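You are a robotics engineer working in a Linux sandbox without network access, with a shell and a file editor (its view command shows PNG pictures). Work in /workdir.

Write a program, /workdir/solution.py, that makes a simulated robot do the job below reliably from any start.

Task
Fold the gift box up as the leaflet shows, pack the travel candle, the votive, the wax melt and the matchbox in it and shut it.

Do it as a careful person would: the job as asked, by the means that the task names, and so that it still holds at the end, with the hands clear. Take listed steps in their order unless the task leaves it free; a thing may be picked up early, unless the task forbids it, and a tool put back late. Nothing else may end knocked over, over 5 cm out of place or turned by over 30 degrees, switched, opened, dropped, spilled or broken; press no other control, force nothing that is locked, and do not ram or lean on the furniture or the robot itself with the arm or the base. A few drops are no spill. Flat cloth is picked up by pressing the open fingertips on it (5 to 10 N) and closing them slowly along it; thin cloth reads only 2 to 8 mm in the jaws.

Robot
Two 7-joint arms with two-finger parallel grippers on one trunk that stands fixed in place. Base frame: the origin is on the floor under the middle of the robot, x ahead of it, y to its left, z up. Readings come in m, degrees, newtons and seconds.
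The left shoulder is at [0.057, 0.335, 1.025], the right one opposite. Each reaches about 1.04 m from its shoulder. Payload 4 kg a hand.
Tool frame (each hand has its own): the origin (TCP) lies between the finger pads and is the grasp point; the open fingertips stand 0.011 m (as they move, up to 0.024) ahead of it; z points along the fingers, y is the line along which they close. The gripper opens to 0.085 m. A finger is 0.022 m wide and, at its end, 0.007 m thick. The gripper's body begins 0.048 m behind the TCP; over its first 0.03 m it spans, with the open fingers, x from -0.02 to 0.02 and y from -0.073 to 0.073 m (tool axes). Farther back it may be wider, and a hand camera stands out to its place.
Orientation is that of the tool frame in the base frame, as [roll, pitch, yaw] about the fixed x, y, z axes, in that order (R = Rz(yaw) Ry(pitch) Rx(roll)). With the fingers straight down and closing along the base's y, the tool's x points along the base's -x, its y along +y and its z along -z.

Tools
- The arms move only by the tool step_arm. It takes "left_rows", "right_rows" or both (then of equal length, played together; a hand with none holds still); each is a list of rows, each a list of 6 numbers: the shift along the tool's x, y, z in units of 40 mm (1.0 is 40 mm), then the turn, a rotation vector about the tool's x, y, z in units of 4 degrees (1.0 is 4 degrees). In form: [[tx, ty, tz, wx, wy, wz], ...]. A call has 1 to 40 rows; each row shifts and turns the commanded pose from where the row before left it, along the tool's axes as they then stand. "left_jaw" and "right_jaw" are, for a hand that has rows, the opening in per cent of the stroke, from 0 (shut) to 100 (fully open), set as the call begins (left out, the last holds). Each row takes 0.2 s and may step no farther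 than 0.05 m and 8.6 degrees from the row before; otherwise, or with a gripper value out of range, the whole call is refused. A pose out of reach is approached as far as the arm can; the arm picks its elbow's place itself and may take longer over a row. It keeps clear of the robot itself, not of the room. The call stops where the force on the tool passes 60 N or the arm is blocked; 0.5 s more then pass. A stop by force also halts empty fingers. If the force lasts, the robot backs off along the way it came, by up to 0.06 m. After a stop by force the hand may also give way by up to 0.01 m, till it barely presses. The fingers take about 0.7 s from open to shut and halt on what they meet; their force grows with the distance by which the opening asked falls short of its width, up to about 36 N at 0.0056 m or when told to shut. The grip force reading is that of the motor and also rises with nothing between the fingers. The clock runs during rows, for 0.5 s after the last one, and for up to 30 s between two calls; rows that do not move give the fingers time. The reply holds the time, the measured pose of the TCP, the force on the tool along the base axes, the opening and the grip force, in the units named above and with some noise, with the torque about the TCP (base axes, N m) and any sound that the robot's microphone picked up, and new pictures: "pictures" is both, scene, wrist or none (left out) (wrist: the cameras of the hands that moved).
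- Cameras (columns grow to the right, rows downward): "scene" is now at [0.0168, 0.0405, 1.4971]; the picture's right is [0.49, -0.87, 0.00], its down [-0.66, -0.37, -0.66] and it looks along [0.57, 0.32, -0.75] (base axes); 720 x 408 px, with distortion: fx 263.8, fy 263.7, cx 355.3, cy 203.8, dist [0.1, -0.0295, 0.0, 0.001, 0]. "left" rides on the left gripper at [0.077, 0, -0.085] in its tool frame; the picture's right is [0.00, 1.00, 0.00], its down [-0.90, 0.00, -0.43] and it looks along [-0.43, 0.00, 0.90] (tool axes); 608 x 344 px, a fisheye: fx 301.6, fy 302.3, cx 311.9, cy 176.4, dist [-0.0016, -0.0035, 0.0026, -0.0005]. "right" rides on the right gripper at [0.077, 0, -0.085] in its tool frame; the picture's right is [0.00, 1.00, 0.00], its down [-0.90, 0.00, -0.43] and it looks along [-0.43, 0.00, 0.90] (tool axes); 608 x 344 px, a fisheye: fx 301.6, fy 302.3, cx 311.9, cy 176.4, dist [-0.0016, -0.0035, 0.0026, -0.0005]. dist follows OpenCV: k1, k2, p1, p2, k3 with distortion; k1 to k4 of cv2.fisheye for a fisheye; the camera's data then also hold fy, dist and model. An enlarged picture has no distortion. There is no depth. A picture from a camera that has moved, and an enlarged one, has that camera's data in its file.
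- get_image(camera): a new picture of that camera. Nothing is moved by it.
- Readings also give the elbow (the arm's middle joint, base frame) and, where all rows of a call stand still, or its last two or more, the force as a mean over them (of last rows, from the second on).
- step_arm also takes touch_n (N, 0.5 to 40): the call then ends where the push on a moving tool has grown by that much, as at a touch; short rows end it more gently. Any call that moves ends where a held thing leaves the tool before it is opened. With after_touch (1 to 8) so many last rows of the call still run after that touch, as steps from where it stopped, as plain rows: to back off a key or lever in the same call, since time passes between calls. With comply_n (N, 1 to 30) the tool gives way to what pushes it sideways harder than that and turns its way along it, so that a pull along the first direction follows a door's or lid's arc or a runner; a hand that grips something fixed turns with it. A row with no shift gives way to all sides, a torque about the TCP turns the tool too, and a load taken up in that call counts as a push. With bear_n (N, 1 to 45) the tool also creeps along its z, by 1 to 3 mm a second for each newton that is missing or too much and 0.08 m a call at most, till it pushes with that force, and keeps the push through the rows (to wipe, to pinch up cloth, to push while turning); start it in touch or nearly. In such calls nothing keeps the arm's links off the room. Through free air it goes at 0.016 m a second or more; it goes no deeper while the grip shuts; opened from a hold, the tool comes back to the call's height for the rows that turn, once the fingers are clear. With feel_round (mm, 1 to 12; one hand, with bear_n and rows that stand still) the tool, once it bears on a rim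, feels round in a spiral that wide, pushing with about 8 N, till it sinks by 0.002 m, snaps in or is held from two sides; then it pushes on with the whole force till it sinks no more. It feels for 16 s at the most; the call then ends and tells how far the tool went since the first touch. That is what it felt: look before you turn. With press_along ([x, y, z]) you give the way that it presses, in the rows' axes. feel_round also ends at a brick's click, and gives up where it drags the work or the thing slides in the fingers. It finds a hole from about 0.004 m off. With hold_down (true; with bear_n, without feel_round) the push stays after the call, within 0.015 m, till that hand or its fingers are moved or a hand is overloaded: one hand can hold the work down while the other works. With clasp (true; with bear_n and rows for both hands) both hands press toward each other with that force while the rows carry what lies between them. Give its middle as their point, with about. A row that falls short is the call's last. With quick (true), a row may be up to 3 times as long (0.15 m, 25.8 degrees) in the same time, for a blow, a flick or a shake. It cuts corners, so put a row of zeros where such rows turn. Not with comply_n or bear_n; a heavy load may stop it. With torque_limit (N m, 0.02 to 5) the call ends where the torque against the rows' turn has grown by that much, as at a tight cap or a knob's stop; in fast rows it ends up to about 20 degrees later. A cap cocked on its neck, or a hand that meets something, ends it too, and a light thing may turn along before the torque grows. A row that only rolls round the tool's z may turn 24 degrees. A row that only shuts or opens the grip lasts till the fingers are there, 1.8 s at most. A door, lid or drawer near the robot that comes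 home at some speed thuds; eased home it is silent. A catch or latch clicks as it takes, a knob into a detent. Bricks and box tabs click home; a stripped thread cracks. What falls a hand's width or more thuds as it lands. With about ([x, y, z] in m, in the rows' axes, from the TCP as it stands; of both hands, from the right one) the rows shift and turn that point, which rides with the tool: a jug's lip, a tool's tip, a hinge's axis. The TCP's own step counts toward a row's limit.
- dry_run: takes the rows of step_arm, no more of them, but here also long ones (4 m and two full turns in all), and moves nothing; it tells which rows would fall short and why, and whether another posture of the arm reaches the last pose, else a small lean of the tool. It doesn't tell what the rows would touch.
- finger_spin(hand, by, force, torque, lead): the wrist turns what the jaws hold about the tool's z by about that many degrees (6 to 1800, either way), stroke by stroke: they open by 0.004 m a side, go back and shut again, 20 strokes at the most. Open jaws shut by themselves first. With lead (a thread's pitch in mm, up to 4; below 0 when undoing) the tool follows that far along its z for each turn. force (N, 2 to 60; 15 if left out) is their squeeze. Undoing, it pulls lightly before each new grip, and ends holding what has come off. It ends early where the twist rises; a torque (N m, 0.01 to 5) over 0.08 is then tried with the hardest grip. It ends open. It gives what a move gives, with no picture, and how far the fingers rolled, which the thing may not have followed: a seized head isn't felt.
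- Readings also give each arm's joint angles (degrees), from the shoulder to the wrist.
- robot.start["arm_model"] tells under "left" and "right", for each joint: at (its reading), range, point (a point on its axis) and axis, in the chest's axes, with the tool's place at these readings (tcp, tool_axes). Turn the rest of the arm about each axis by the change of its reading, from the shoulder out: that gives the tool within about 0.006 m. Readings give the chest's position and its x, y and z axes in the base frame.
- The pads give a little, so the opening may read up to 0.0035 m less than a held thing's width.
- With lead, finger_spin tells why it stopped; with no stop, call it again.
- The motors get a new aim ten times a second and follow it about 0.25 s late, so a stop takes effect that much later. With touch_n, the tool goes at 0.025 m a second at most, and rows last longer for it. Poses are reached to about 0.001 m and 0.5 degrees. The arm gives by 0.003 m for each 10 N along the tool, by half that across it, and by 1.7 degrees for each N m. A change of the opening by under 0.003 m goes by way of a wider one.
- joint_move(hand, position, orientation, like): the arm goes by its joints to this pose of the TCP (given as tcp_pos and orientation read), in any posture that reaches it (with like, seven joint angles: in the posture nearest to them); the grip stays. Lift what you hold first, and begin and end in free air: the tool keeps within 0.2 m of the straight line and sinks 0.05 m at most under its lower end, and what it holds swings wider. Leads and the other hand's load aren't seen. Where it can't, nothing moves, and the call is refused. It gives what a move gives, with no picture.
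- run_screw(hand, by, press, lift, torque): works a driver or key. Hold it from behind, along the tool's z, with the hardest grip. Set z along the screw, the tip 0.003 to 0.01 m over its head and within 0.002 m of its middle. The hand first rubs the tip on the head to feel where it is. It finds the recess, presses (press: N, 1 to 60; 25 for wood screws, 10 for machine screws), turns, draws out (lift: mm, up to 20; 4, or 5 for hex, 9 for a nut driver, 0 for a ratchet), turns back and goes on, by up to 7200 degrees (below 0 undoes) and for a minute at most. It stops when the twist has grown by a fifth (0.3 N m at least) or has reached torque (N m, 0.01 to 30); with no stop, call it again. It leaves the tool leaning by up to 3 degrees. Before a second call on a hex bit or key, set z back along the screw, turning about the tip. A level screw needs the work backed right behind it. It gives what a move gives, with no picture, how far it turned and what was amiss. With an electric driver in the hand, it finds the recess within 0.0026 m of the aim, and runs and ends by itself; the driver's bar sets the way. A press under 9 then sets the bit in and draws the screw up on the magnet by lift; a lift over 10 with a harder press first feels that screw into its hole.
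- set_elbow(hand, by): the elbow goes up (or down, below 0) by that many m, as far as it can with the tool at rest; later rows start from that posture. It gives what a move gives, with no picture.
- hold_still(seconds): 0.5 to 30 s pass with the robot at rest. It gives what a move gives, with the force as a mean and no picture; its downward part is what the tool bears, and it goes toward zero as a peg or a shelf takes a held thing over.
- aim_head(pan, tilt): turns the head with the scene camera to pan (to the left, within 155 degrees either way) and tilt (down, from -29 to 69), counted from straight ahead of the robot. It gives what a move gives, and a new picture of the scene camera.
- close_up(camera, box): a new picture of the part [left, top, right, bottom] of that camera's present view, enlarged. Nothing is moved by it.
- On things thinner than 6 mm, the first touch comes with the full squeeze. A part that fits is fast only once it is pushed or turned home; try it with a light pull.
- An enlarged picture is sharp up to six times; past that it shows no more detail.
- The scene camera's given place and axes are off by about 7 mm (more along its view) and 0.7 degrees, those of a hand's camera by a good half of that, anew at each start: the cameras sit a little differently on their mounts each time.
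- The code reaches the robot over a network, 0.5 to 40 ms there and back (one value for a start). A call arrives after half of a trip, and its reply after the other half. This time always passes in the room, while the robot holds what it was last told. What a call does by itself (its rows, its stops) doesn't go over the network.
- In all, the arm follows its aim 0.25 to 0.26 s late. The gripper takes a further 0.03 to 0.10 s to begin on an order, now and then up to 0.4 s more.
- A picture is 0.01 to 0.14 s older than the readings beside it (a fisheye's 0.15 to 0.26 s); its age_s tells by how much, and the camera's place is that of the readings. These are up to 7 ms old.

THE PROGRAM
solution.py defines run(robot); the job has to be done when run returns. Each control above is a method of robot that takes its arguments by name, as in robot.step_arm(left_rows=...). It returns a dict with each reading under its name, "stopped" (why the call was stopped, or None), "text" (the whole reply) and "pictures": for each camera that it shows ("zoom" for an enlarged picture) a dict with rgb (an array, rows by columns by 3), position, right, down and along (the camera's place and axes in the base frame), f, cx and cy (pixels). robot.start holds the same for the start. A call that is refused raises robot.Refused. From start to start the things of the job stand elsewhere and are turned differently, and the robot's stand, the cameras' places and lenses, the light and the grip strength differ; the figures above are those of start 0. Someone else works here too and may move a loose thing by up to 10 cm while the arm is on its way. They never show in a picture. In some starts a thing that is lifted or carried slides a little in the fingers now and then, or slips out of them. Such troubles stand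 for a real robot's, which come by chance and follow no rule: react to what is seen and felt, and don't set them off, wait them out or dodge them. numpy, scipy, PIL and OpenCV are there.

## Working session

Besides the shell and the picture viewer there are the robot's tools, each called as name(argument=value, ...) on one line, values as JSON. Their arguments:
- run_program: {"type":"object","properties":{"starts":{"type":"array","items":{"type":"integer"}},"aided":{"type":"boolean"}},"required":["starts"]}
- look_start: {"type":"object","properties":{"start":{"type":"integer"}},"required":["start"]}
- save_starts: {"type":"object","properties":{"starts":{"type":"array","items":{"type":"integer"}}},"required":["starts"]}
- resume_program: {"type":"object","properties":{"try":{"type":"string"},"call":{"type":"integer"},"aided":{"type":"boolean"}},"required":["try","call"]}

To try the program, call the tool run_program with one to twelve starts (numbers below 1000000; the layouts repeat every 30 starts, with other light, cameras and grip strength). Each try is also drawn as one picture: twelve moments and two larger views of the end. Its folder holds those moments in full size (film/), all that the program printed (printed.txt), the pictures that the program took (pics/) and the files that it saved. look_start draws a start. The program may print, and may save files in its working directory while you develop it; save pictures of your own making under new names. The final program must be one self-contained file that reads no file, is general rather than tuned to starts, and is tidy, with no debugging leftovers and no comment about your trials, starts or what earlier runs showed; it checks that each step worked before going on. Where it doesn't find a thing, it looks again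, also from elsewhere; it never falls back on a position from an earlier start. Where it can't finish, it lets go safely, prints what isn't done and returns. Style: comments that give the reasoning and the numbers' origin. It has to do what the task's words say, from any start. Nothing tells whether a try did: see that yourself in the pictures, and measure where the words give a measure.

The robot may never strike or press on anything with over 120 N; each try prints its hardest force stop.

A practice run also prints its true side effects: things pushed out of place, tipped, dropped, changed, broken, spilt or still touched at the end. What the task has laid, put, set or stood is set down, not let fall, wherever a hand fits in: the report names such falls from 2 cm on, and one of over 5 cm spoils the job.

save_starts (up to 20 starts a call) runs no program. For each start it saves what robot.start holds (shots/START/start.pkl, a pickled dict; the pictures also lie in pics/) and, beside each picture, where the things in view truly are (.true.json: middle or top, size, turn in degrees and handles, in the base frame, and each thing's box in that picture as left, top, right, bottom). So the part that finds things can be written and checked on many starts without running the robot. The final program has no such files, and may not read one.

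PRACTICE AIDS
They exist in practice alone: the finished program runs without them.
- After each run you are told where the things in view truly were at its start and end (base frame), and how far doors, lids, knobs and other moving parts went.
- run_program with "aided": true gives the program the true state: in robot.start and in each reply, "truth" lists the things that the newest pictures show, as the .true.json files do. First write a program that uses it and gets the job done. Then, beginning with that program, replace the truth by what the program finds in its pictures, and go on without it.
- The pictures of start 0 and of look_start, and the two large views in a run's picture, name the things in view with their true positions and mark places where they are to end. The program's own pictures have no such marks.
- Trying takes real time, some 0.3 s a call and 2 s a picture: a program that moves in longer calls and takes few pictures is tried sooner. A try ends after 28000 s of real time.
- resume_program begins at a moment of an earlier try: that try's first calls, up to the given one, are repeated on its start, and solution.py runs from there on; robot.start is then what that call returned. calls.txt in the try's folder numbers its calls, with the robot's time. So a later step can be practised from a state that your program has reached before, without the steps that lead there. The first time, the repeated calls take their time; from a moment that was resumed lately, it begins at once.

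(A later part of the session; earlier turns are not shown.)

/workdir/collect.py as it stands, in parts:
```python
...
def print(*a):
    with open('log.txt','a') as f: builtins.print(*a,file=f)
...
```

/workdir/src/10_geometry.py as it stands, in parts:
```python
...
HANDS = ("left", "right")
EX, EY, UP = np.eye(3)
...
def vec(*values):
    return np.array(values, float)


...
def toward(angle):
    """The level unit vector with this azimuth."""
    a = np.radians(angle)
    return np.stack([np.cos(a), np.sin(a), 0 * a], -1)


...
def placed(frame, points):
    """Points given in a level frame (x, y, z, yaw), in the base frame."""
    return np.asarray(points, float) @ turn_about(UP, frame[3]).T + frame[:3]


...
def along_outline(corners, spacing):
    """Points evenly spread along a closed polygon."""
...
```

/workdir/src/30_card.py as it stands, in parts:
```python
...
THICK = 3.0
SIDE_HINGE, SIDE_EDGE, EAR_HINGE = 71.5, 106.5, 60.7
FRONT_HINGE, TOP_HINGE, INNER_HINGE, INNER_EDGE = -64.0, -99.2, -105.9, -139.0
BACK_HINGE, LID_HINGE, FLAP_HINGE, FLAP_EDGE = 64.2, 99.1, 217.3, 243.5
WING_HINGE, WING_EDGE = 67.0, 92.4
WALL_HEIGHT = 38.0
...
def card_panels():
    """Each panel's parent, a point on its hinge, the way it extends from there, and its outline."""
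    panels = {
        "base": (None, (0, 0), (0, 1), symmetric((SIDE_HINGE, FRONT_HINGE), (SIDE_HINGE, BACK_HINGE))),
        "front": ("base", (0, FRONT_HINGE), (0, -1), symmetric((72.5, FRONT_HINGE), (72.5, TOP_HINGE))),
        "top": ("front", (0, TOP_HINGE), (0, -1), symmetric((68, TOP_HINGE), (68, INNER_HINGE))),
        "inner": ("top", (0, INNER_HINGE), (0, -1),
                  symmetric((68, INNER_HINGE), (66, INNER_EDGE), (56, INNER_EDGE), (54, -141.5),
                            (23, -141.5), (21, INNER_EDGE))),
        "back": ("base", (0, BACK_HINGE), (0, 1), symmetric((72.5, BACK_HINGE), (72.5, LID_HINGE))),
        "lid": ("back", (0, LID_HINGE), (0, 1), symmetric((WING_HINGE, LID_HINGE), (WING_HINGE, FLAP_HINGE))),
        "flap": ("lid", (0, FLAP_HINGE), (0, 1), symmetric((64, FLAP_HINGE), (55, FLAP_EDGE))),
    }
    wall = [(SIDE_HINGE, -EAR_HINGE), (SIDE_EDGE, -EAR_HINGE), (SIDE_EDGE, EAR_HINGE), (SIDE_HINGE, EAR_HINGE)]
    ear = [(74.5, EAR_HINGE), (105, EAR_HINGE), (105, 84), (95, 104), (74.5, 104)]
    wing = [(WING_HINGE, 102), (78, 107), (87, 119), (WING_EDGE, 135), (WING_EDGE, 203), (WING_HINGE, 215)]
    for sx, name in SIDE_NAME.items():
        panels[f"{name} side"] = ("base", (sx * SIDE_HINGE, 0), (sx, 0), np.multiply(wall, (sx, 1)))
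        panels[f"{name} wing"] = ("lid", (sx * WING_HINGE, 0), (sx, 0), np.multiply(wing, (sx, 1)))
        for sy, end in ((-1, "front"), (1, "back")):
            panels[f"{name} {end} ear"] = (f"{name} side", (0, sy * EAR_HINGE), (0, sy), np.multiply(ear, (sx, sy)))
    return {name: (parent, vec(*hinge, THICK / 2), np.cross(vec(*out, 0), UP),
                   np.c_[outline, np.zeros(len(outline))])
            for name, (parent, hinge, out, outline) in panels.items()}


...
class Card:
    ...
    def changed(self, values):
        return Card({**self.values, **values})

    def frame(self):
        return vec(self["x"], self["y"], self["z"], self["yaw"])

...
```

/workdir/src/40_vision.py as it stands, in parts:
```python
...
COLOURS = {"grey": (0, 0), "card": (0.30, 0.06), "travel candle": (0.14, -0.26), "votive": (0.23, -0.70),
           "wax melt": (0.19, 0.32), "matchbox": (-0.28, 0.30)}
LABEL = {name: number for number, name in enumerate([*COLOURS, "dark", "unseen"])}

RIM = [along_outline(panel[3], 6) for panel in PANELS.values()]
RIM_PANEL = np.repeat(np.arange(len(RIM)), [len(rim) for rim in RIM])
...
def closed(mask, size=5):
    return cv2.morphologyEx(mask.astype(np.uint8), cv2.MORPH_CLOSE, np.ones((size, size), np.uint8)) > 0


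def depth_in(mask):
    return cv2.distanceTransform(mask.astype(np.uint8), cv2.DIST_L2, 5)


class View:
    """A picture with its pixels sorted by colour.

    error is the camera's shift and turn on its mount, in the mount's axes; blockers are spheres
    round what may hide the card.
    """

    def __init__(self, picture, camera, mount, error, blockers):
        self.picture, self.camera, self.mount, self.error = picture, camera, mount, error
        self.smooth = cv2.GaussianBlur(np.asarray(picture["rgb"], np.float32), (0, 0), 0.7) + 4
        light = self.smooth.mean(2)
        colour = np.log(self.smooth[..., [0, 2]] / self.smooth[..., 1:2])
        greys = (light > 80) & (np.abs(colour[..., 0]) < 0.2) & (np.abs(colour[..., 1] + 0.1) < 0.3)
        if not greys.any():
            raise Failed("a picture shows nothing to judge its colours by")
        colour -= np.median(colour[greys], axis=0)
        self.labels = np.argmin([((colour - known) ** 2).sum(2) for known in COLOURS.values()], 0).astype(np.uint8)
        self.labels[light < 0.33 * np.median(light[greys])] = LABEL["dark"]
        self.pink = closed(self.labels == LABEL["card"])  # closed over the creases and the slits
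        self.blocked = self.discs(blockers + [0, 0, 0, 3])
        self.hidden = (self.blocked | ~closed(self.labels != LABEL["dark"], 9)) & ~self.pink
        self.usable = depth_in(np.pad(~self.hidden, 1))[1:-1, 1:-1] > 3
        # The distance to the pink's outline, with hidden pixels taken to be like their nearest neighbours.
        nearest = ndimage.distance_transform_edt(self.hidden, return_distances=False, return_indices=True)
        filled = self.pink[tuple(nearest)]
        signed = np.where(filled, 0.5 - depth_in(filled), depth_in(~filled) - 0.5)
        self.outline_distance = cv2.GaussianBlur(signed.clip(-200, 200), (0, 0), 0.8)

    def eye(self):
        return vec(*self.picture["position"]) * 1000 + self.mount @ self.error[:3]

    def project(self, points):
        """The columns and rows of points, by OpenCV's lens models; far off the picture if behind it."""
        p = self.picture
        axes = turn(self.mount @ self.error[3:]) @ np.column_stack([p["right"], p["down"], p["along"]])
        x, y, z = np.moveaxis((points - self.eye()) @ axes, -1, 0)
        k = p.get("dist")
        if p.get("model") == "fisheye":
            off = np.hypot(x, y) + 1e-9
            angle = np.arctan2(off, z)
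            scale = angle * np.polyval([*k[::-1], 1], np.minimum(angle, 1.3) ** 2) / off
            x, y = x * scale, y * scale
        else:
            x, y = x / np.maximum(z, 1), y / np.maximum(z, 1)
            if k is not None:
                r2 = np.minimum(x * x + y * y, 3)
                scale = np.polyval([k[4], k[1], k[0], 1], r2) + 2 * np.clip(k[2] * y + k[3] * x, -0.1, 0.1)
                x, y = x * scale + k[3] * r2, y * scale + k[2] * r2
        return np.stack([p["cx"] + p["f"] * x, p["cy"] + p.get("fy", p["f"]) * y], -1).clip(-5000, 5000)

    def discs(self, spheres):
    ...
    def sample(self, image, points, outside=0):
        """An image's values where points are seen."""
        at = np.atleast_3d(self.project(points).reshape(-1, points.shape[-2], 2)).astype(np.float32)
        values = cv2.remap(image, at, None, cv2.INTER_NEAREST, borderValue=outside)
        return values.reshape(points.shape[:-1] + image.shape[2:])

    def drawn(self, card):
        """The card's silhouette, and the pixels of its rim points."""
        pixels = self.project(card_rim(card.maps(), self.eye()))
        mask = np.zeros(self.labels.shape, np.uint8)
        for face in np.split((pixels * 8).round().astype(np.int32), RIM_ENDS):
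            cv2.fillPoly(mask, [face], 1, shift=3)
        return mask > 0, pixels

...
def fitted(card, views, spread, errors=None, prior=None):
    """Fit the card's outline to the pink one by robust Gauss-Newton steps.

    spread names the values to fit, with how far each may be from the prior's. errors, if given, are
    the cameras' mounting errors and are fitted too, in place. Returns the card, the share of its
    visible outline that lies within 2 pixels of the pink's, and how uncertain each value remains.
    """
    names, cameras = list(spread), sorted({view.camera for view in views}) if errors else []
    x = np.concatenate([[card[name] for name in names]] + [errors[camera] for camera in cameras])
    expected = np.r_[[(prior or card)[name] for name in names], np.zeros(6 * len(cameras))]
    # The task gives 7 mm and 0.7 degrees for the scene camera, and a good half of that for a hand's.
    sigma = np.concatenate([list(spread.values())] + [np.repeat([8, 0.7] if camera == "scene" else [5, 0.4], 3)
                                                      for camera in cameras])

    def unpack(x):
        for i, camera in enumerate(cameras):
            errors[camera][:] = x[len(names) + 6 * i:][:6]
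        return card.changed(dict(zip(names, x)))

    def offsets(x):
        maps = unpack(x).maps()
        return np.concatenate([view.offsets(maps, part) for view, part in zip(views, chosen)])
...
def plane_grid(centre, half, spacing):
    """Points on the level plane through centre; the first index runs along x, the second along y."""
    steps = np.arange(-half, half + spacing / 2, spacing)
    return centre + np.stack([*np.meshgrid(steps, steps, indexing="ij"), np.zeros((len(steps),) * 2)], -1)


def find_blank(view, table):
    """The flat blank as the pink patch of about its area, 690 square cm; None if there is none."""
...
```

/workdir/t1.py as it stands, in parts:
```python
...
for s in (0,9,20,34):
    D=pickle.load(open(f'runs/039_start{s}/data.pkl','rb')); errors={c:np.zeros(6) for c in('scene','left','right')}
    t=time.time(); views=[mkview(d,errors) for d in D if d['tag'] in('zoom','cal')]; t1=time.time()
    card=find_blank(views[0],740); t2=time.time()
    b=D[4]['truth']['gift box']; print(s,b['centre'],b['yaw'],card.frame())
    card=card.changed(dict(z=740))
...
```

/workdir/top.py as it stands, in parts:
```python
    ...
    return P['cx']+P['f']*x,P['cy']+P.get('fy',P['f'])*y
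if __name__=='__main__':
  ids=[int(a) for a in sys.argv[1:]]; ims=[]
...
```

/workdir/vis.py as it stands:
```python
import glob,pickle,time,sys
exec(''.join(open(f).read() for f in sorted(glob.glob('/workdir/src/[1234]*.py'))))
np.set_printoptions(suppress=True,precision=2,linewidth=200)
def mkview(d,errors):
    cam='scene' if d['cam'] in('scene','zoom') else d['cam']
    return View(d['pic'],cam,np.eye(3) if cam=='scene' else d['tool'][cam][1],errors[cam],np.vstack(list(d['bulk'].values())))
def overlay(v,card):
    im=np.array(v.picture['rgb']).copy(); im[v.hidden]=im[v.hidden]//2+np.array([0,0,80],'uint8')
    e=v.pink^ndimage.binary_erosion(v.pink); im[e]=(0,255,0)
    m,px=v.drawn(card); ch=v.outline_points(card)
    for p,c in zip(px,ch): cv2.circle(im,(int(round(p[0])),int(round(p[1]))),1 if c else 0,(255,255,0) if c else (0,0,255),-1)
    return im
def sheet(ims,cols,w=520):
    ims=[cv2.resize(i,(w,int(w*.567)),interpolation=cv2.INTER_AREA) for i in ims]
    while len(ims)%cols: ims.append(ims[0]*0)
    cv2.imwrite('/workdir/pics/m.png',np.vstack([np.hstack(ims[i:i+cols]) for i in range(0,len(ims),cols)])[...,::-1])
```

```bash
cd /workdir; python3 - <<'E'
p='src/30_card.py'; s=open(p).read()
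s=s.replace('71.5, 106.5, 60.7','71.5, 106.2, 60.7').replace('-105.9, -139.0','-105.9, -138.2').replace('217.3, 243.5','217.3, 243.8').replace('67.0, 92.4','67.0, 93.5')
s=s.replace('(72.5, FRONT_HINGE), (72.5, TOP_HINGE)','(SIDE_HINGE, FRONT_HINGE), (SIDE_HINGE, TOP_HINGE)').replace('(72.5, BACK_HINGE), (72.5, LID_HINGE)','(SIDE_HINGE, BACK_HINGE), (SIDE_HINGE, LID_HINGE)')
s=s.replace('''(66, INNER_EDGE), (56, INNER_EDGE), (54, -141.5),
                            (23, -141.5), (21, INNER_EDGE)''','''(65.2, INNER_EDGE), (57.5, INNER_EDGE), (53.5, -141.2),
                            (25, -141.2), (20.5, INNER_EDGE)''')
s=s.replace('(64, FLAP_HINGE), (55, FLAP_EDGE)','(62, FLAP_HINGE), (50.5, FLAP_EDGE)')
s=s.replace('(105, EAR_HINGE), (105, 84), (95, 104), (74.5, 104)','(104.1, EAR_HINGE), (104.1, 84), (94.3, 103.8), (74.5, 103.8)')
s=s.replace('(WING_HINGE, 102), (78, 107), (87, 119), (WING_EDGE, 135), (WING_EDGE, 203), (WING_HINGE, 215)','(WING_HINGE, 105), (76, 109.3), (86, 120.5), (WING_EDGE, 135), (WING_EDGE, 200.3), (WING_HINGE, 210.7)')
open(p,'w').write(s)
E
cat > t2.py <<'E'
from vis import *
for s in (0,9,20,34):
    D=pickle.load(open(f'runs/039_start{s}/data.pkl','rb')); errors={c:np.zeros(6) for c in('scene','left','right')}
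    DD=[d for d in D if d['tag'] in('zoom','cal')]
    views=[mkview(d,errors) for d in DD]
    card=find_blank(views[0],740).changed(dict(z=740)); b=D[4]['truth']['gift box']
    for h in HANDS:
        vs=[v for v in views if v.camera==h]
        c,q,doubt=fitted(card,vs,dict(x=20,y=20,yaw=10),errors); print(s,h,c.frame()-vec(b['centre'][0]*1000,b['centre'][1]*1000,740,b['yaw']%360),round(q,2),errors[h],end=' | ')
        for v in vs:
            c2,q,_=fitted(c,[v],dict(x=20,y=20,yaw=10,z=10)); print(c2.frame()-c.frame(),round(q,2),end='')
        print()
    d=DD[1]; p,R=d['tool']['left']; print((vec(*d['pic']['position'])*1000-p)@R)
E
python3 t2.py
```

```text
0 left [-0.63 -2.12  0.    0.19] 0.94 [ 0.82  1.4  -1.97  0.01 -0.06  0.  ] | [-0.02 -0.02  0.01 -0.05] 0.94[ 0.06  0.05 -0.34  0.11] 0.96[-0.21 -0.19  0.32  0.  ] 0.91
0 right [-0.59  0.76  0.   -0.21] 0.95 [-0.26  5.32  5.27 -0.45  0.16 -0.  ] | [-0.06  0.05  0.07  0.04] 0.97[-0.28 -0.26 -0.09 -0.06] 0.92[ 0.22  0.12  0.09 -0.01] 0.95
[ 75.08   0.1  -84.86]
9 left [-2.17 -0.15  0.   -0.28] 0.97 [-2.27  1.91 -0.11  0.27  0.08 -0.01] | [-0.03  0.17  0.22  0.  ] 0.95[ 0.14 -0.34  0.32 -0.03] 0.99[ 0.26  0.46 -0.62  0.06] 0.97
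9 right [ 0.4   1.48  0.   -0.01] 0.98 [-0.53 -0.62  5.25  0.11 -0.04  0.01] | [ 0.07 -0.01 -0.    0.  ] 0.97[-0.12  0.15 -0.21  0.09] 0.98[-0.1  -0.28  0.27 -0.07] 0.97
[ 75.75  -0.85 -84.77]
20 left [-0.6   1.26  0.    0.14] 0.94 [-4.92  2.09  6.38 -0.12 -0.   -0.01] | [-0.01  0.16  0.37  0.  ] 0.92[-0.29 -0.02 -0.22  0.07] 0.94[ 0.18  0.03 -0.07 -0.06] 0.96
20 right [ 0.15 -2.16  0.    0.52] 0.94 [-4.99  4.99  7.5  -0.09 -0.18 -0.04] | [-0.39  0.15  0.64  0.03] 0.93[ 0.12  0.04 -0.15 -0.09] 0.9[-0.02  0.02 -0.09  0.03] 0.95
[ 78.03  -1.09 -85.23]
34 left [-1.24 -0.34  0.   -0.25] 0.95 [ 1.69  0.39 -3.67 -0.24 -0.2   0.01] | [ 0.04 -0.05 -0.41 -0.12] 0.94[-0.08  0.14 -0.31  0.18] 0.98[-0.39 -0.4   0.61 -0.01] 0.93
34 right [-0.46  1.84  0.   -0.59] 0.96 [-2.98  2.31 -2.88 -0.28 -0.32 -0.01] | [ 0.1   0.15 -0.43 -0.  ] 0.95[-0.53 -0.49 -0.1  -0.02] 0.97[ 0.24  0.01  0.31 -0.  ] 0.96
[ 75.25   0.13 -85.  ]
```

```bash
cd /workdir; python3 - <<'E'
p='src/40_vision.py'; s=open(p).read()
s=s.replace('''    error is the camera's shift and turn on its mount, in the mount's axes; blockers are spheres
    round what may hide the card.''','''    error holds the camera's shift and turn on its mount, in the mount's axes, and the level offset
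    of its arm's readings. blockers are spheres round what may hide the card.''')
s=s.replace('''+ self.mount @ self.error[:3]
''','''+ self.mount @ self.error[:3] + np.r_[self.error[6:], 0]
''').replace('self.mount @ self.error[3:])','self.mount @ self.error[3:6])')
s=s.replace('np.zeros(6 * len(cameras))','np.zeros(8 * len(cameras))').replace('x[len(names) + 6 * i:][:6]','x[len(names) + 8 * i:][:8]')
s=s.replace('''    # The task gives 7 mm and 0.7 degrees for the scene camera, and a good half of that for a hand's.
    sigma = np.concatenate([list(spread.values())] + [np.repeat([8, 0.7] if camera == "scene" else [5, 0.4], 3)
                                                      for camera in cameras])
''','''    sigma = np.concatenate([list(spread.values())] + [ERROR_SPREAD[camera == "scene"] for camera in cameras])
''')
s=s.replace('''RIM = [along''','''# The task gives a good half of 7 mm and 0.7 degrees as a hand camera's error, and all of it for the
# scene camera. An arm's own readings are off by a millimetre or two.
ERROR_SPREAD = np.repeat([[5, 0.4, 1.5], [8, 0.7, 0.01]], (3, 3, 2), axis=1)

RIM = [along''').replace('ERROR_SPREAD[camera == "scene"]','ERROR_SPREAD[int(camera == "scene")]')
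s=s.replace('''        colour -= np.median(colour[greys], axis=0)
''','''        colour -= np.median(colour[greys], axis=0)
        self.light = light / np.median(light[greys])
''').replace('self.labels[light < 0.33 * np.median(light[greys])]','self.labels[self.light < 0.33]')
s+='''class TableMap:
    """Where the table is bare, and a cloud of points over whatever else stands on it."""

    SPACING = 5.0

    def __init__(self, view, blank):
        self.level = blank["z"]
        self.grid = plane_grid(vec(500, -100, self.level), 900, self.SPACING)
        steps = np.hypot(*(cv2.Sobel(np.log(view.smooth), -1, dx, 1 - dx) for dx in (0, 1))).max(2) / 8
        plain = (steps < 0.022) & (view.labels == LABEL["grey"]) & (view.light > 0.55)
        card = view.sample(view.drawn(blank)[0].astype(np.uint8), self.grid) > 0
        # The table is the smooth grey round the blank. Its holes are the blank and the loose things.
        patches = ndimage.label(self.opened(view.sample(plain.astype(np.uint8), self.grid) > 0, 12))[0]
        beside = np.bincount(patches[self.grown(card, 40)], minlength=2)
        bare = self.grown(np.isin(patches, 1 + np.flatnonzero(beside[1:] > 0.1 * beside[1:].max())), 7)
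        self.top = np.zeros(bare.shape, np.uint8)
        cv2.fillConvexPoly(self.top, cv2.convexHull(np.argwhere(bare)[:, ::-1].astype(np.int32)), 1)
        self.open_ground = bare | (self.grown(card, 20) & (self.top > 0))
        self.view = view
        self.free, self.points, self.room = None, None, None

    def grown(self, mask, radius):
        return depth_in(~mask) * self.SPACING <= radius

    def opened(self, mask, radius):
        return self.grown(depth_in(mask) * self.SPACING > radius, radius)

    def at(self, image, points):
        cells = np.round((points[..., :2] - self.grid[0, 0, :2]) / self.SPACING).astype(int)
        return image[tuple(np.moveaxis(cells.clip(0, len(image) - 1), -1, 0))]

    def complete(self, things):
        """Count the places of the loose things as bare, and raise obstacles over the rest."""
        view = self.view
        loose = view.discs(np.array([(*thing.middle(), 44) for thing in things]).reshape(-1, 4))
        floor = (view.light < 0.65) & np.isin(view.labels, (LABEL["grey"], LABEL["dark"]))
        solid = ~(floor | loose | view.blocked)
        self.free = self.open_ground | ((view.sample(loose.astype(np.uint8), self.grid) > 0) & (self.top > 0))
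        self.free = ~self.opened(~self.free, 7)
        self.room = depth_in(self.free) * self.SPACING
        # What is narrower than 30 mm is the table's own edge or a leg.
        taken = self.opened((view.sample(solid.astype(np.uint8), self.grid) > 0) & ~self.free, 15)
        # One picture has no depth, so each thing is taken to be as tall as its outline allows, up to the leaflet's 270 mm.
        columns = self.grid[::3, ::3][taken[::3, ::3]][:, None] + np.arange(0, 280, 18.0)[:, None] * UP
        seen_free = view.sample((~solid & ~view.blocked).astype(np.uint8), columns) > 0
        self.points = columns[np.cumsum(seen_free | self.at(self.free, self.shadow(columns)), axis=1) == 0]

    def shadow(self, points):
        """Where the camera's rays through points meet the table."""
        eye = self.view.eye()
        return eye + (points - eye) * ((eye[2] - self.level) / (eye[2] - points[..., 2:]))


# Each thing's height, the width at which it is gripped, its length across that, and the area
# and height of the patch of its colour. The votive and the melt show their sides too.
THINGS = {"travel candle": (26, 48, 48, 1130, 26), "matchbox": (17, 36, 53, 1850, 17),
          "votive": (28, 41, 41, 1320, 14), "wax melt": (18, 44, 46, 1400, 9)}


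class Thing:
    """A thing to pack: the middle of its foot, and the azimuth of its length."""

    def __init__(self, name, foot, heading=0.0):
        self.name, self.foot, self.heading = name, foot, heading
        self.height, self.width, self.length = THINGS[name][:3]
        self.round = name != "matchbox"
        self.radius = (self.length if self.round else np.hypot(self.width, self.length)) / 2

    def middle(self):
        return self.foot + UP * self.height / 2

    def points(self, heights=(0.4, 1)):
        corners = vec((1, 1, 0), (1, -1, 0), (-1, -1, 0), (-1, 1, 0)) * (self.length, self.width, 0) / 2
        rim = toward(np.arange(0, 360, 22.5)) * self.radius if self.round else np.vstack([corners, along_outline(corners, 9)])
        rim = np.vstack([rim, rim * 0.5])
        return np.vstack([placed((*self.foot, self.heading), rim + UP * self.height * h) for h in heights])


def find_thing(view, name, ground, near, within, spacing=1.5):
    """The thing whose foot is about as high as near and within that far of it; None if it isn't seen."""
    height, width, _, area, level = THINGS[name]
    grid = plane_grid(near + UP * level, within + 45, spacing)
    labels = view.sample(np.where(view.hidden, LABEL["unseen"], view.labels).astype(np.uint8), grid, LABEL["unseen"])
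    own = view.sample(view.labels, grid) == LABEL[name]
    size = round(8 / spacing) | 1
    own = ndimage.binary_fill_holes(closed(own, size))  # over the lettering
    patches, count = ndimage.label(~closed(~own, size))
    found = []
    for number, box in enumerate(ndimage.find_objects(patches), 1):
        cells = grid[box][patches[box] == number]
        middle = cells.mean(0)
        ray = view.eye() - middle
        sides = width * 2 * (height - level) * np.hypot(*ray[:2]) / ray[2]
        misfit = abs(np.log(len(cells) * spacing ** 2 / (area + sides)))
        if misfit > 0.4 or np.linalg.norm(middle[:2] - near[:2]) > within:
            continue
        spreads, directions = np.linalg.eigh(np.cov(cells[:, :2].T))
        ring = middle + toward(np.arange(0, 360, 15)) * 55
        # Bare table round it tells it from the pieces of the other kit, some of which have its colour.
        if spreads[1] > 5 * spreads[0] or ground.at(ground.open_ground, ring).mean() < 0.35:
            continue
        (x, y), (a, b), angle = cv2.minAreaRect(cells[:, :2].astype(np.float32))
        heading = angle + 90 * (b > a)
        if name == "matchbox":
            middle = vec(x, y, middle[2])
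        found.append((misfit + np.linalg.norm(middle - near) / 1500, Thing(name, middle - UP * level, heading)))
    return min(found, key=lambda pair: pair[0])[1] if found else None


'''
s=s.replace('''    labels = view.sample(np.where(view.hidden, LABEL["unseen"], view.labels).astype(np.uint8), grid, LABEL["unseen"])
''','').replace('[*COLOURS, "dark", "unseen"]','[*COLOURS, "dark"]')
open(p,'w').write(s)
E
cat > t3.py <<'E'
from vis import *
import json
ims=[]
def top(g,things,card):
    im=g.view.sample(np.array(g.view.picture['rgb']),g.grid).copy()
    im[g.free]=im[g.free]*np.array([.7,1,.7]); H=np.zeros(im.shape[:2])
    c=np.round((g.points[:,:2]-g.grid[0,0,:2])/5).astype(int); np.maximum.at(H,(c[:,0],c[:,1]),g.points[:,2]-730)
    H=cv2.dilate(H,np.ones((2,2))); im[H>0]=np.c_[H[H>0]*0+255,(280-H[H>0]).clip(0,255),H[H>0]*0]
    for t in things: c=(t.foot[:2]-g.grid[0,0,:2])/5; cv2.circle(im,(int(c[1]),int(c[0])),6,(0,0,255),1)
    return im[60:330,20:340][::-1,::-1]
if __name__=='__main__':
  for s in (0,9,20,34):
    D=pickle.load(open(f'runs/039_start{s}/data.pkl','rb')); errors={c:np.zeros(8) for c in('scene','left','right')}
    views=[mkview(d,errors) for d in D]
    card=find_blank(views[4],740).changed(dict(z=740))
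    card,q,_=fitted(card,[v for v,d in zip(views,D) if d['tag'] in('zoom','cal')],dict(x=20,y=20,yaw=10),errors); print(s,card.frame(),q,errors)
    t=time.time(); g=TableMap(views[3],card); things=[]
    for n in THINGS:
        tr=D[4]['truth'][n]; c=vec(*tr['centre'])*1000; c[2]=740; print(' ',n,end=' ')
        for v,d in zip(views,D):
            if d['tag'] in('scene','zoom',n,'cal'):
                th=find_thing(v,n,g,card.frame()[:3],600,2.5) if v.camera=='scene' else find_thing(v,n,g,c,120)
                print(d['tag'][:3],th and (th.foot-c)[:2].round(1),th and not th.round and round((th.heading-tr['yaw']+90)%180-90) or '',end='')
                if d['tag']=='zoom' and th: things.append(th)
        print()
    g.complete(things); print(len(g.points),time.time()-t); ims.append(cv2.resize(top(g,things,card),None,fx=2,fy=2,interpolation=0))
  cv2.imwrite('pics/m.png',np.vstack([np.hstack(ims[:2]),np.hstack(ims[2:])])[...,::-1])
E
python3 t3.py
```

```text
0 [603.2   74.42 740.   302.02] 0.954855195911414 {'scene': array([ 6.59, -2.34, -3.38,  0.01, -0.02, -0.39,  0.  , -0.  ]), 'left': array([ 0.72,  1.49, -2.  , -0.01, -0.04,  0.15, -0.09,  1.41]), 'right': array([-0.24,  5.16,  5.3 , -0.44,  0.15, -0.19, -0.14, -1.27])}
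  travel candle sce [0.9 1.5] zoo [ 0.9 -1.3] cal [-1.  -0.8] cal None cal [-0.8  0.2] tra [-1.3 -0.2] cal None cal [-0.3 -0.1] cal [-0.9  0.8] 
  matchbox sce [-3.3  0.5] -11zoo [-2.5  0.4] 2cal [-1.7  0.4] cal None cal [-2.3  0.3] cal None cal None cal None 
  votive sce None zoo [-1.5  2.3] cal None cal None cal None cal [-1.6  1.3] cal [-0.9  0.8] cal None 
  wax melt sce [ 1.8 -0.3] zoo [ 1.3 -1.7] cal None cal [-0.5  0.1] cal [0.4 0.3] wax [-0.1 -1.9] cal None cal None cal None 
49454 0.5885732173919678
9 [621.18  15.7  740.   148.86] 0.9803921568627451 {'scene': array([ 0.49,  0.86, -1.09,  0.08,  0.32,  0.3 ,  0.  ,  0.  ]), 'left': array([-2.25,  1.96, -0.11,  0.3 ,  0.07, -0.12,  1.3 ,  0.59]), 'right': array([-0.62, -0.52,  5.27,  0.11, -0.03,  0.11, -1.23, -0.59])}
  travel candle sce [2.6 1.6] zoo [ 2.  -0.3] cal [-0.9  0.6] cal None cal [-1.1  0.4] tra [-1.2  1.2] cal None cal [-1.2  0.2] cal [-0.4  1.3] 
  matchbox sce [-3.4  2.3] -2zoo [-4.7 -0.2] -2cal None cal None cal None cal [-3.4  1.1] -2cal None cal [-3.1  1.2] 1
  votive sce None zoo None cal None cal None cal None cal None cal [-2.4  1.4] cal None vot [-0.6  2.9] 
  wax melt sce [ 3.2 -0.1] zoo [ 3.  -0.4] cal [-1.3 -0.8] cal None cal [-1.2  0.2] wax [-1.7 -1.1] cal None cal [-1.6 -1. ] cal [-0.9  0.1] 
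49123 0.5805001258850098
20 [453.86 -21.32 740.   256.35] 0.9405940594059405 {'scene': array([-0.95, -4.08,  5.54, -0.46, -0.4 , -0.3 , -0.  , -0.  ]), 'left': array([-4.89,  1.99,  6.39, -0.11, -0.01, -0.19,  0.39, -1.4 ]), 'right': array([-4.96,  5.  ,  7.5 , -0.11, -0.19,  0.1 , -0.32,  1.69])}
  travel candle sce [ 0.9 -0.5] zoo [ 0.6 -1.6] cal None cal [ 0.1 -1. ] cal [ 0.3 -0.8] tra [0.8 0. ] cal [ 0.4 -0.6] cal None cal [ 3.9 -1.3] 
  matchbox sce [-2.5  0.9] zoo [-1.8  0.9] cal [-0.2  0.4] 1cal None cal [-1.8  0.3] cal [-0.9  0.4] 1cal [-0.3  0.6] 1cal None mat [-0.2 -0.2] 1
  votive sce None zoo [0.7 1.1] cal [-0.4 -0.1] cal [-0.9 -0.2] cal None cal None cal [ 0.5 -0.6] cal None vot [-0.7  1.6] 
  wax melt sce [ 2.1 -1.7] zoo [ 1.4 -2.5] cal [ 0.  -0.6] cal None cal [ 0.6 -0.2] wax [-0.5 -1.8] cal None cal [-0.5 -0.7] cal [-0.4 -0.2] 
40520 0.6003687381744385
34 [597.13 -27.22 740.   306.62] 0.9605488850771869 {'scene': array([ 2.4 ,  0.15, -3.58,  0.45,  0.11, -0.15,  0.  ,  0.  ]), 'left': array([ 1.6 ,  0.46, -3.71, -0.25, -0.18,  0.11,  0.39,  1.  ]), 'right': array([-3.01,  2.2 , -2.87, -0.26, -0.32, -0.2 , -0.43, -0.94])}
  travel candle sce [2.2 2.7] zoo [1.5 1.1] cal [-1.   1.6] cal None cal [-0.5  2. ] tra [-0.3  0.4] cal None cal None cal None 
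  matchbox sce [-0.5  3.3] -2zoo [-2.1  2.8] 1cal [-2.7  4.6] 1cal None cal [-1.8  1.9] -1cal [-2.5  3.8] 1cal [-4.3  3.7] -2cal None 
  votive sce None zoo [-2.2  0.7] cal [-1.7  0.4] cal None cal [-0.4  0.3] cal None cal None cal None 
  wax melt sce [ 2.9 -0.4] zoo [ 3.1 -0.7] cal None cal [-0.5  2.8] cal None wax [ 0.7 -1.2] cal None cal [0.  1.8] cal [1.1 2.2] 
59091 0.4961056709289551
```

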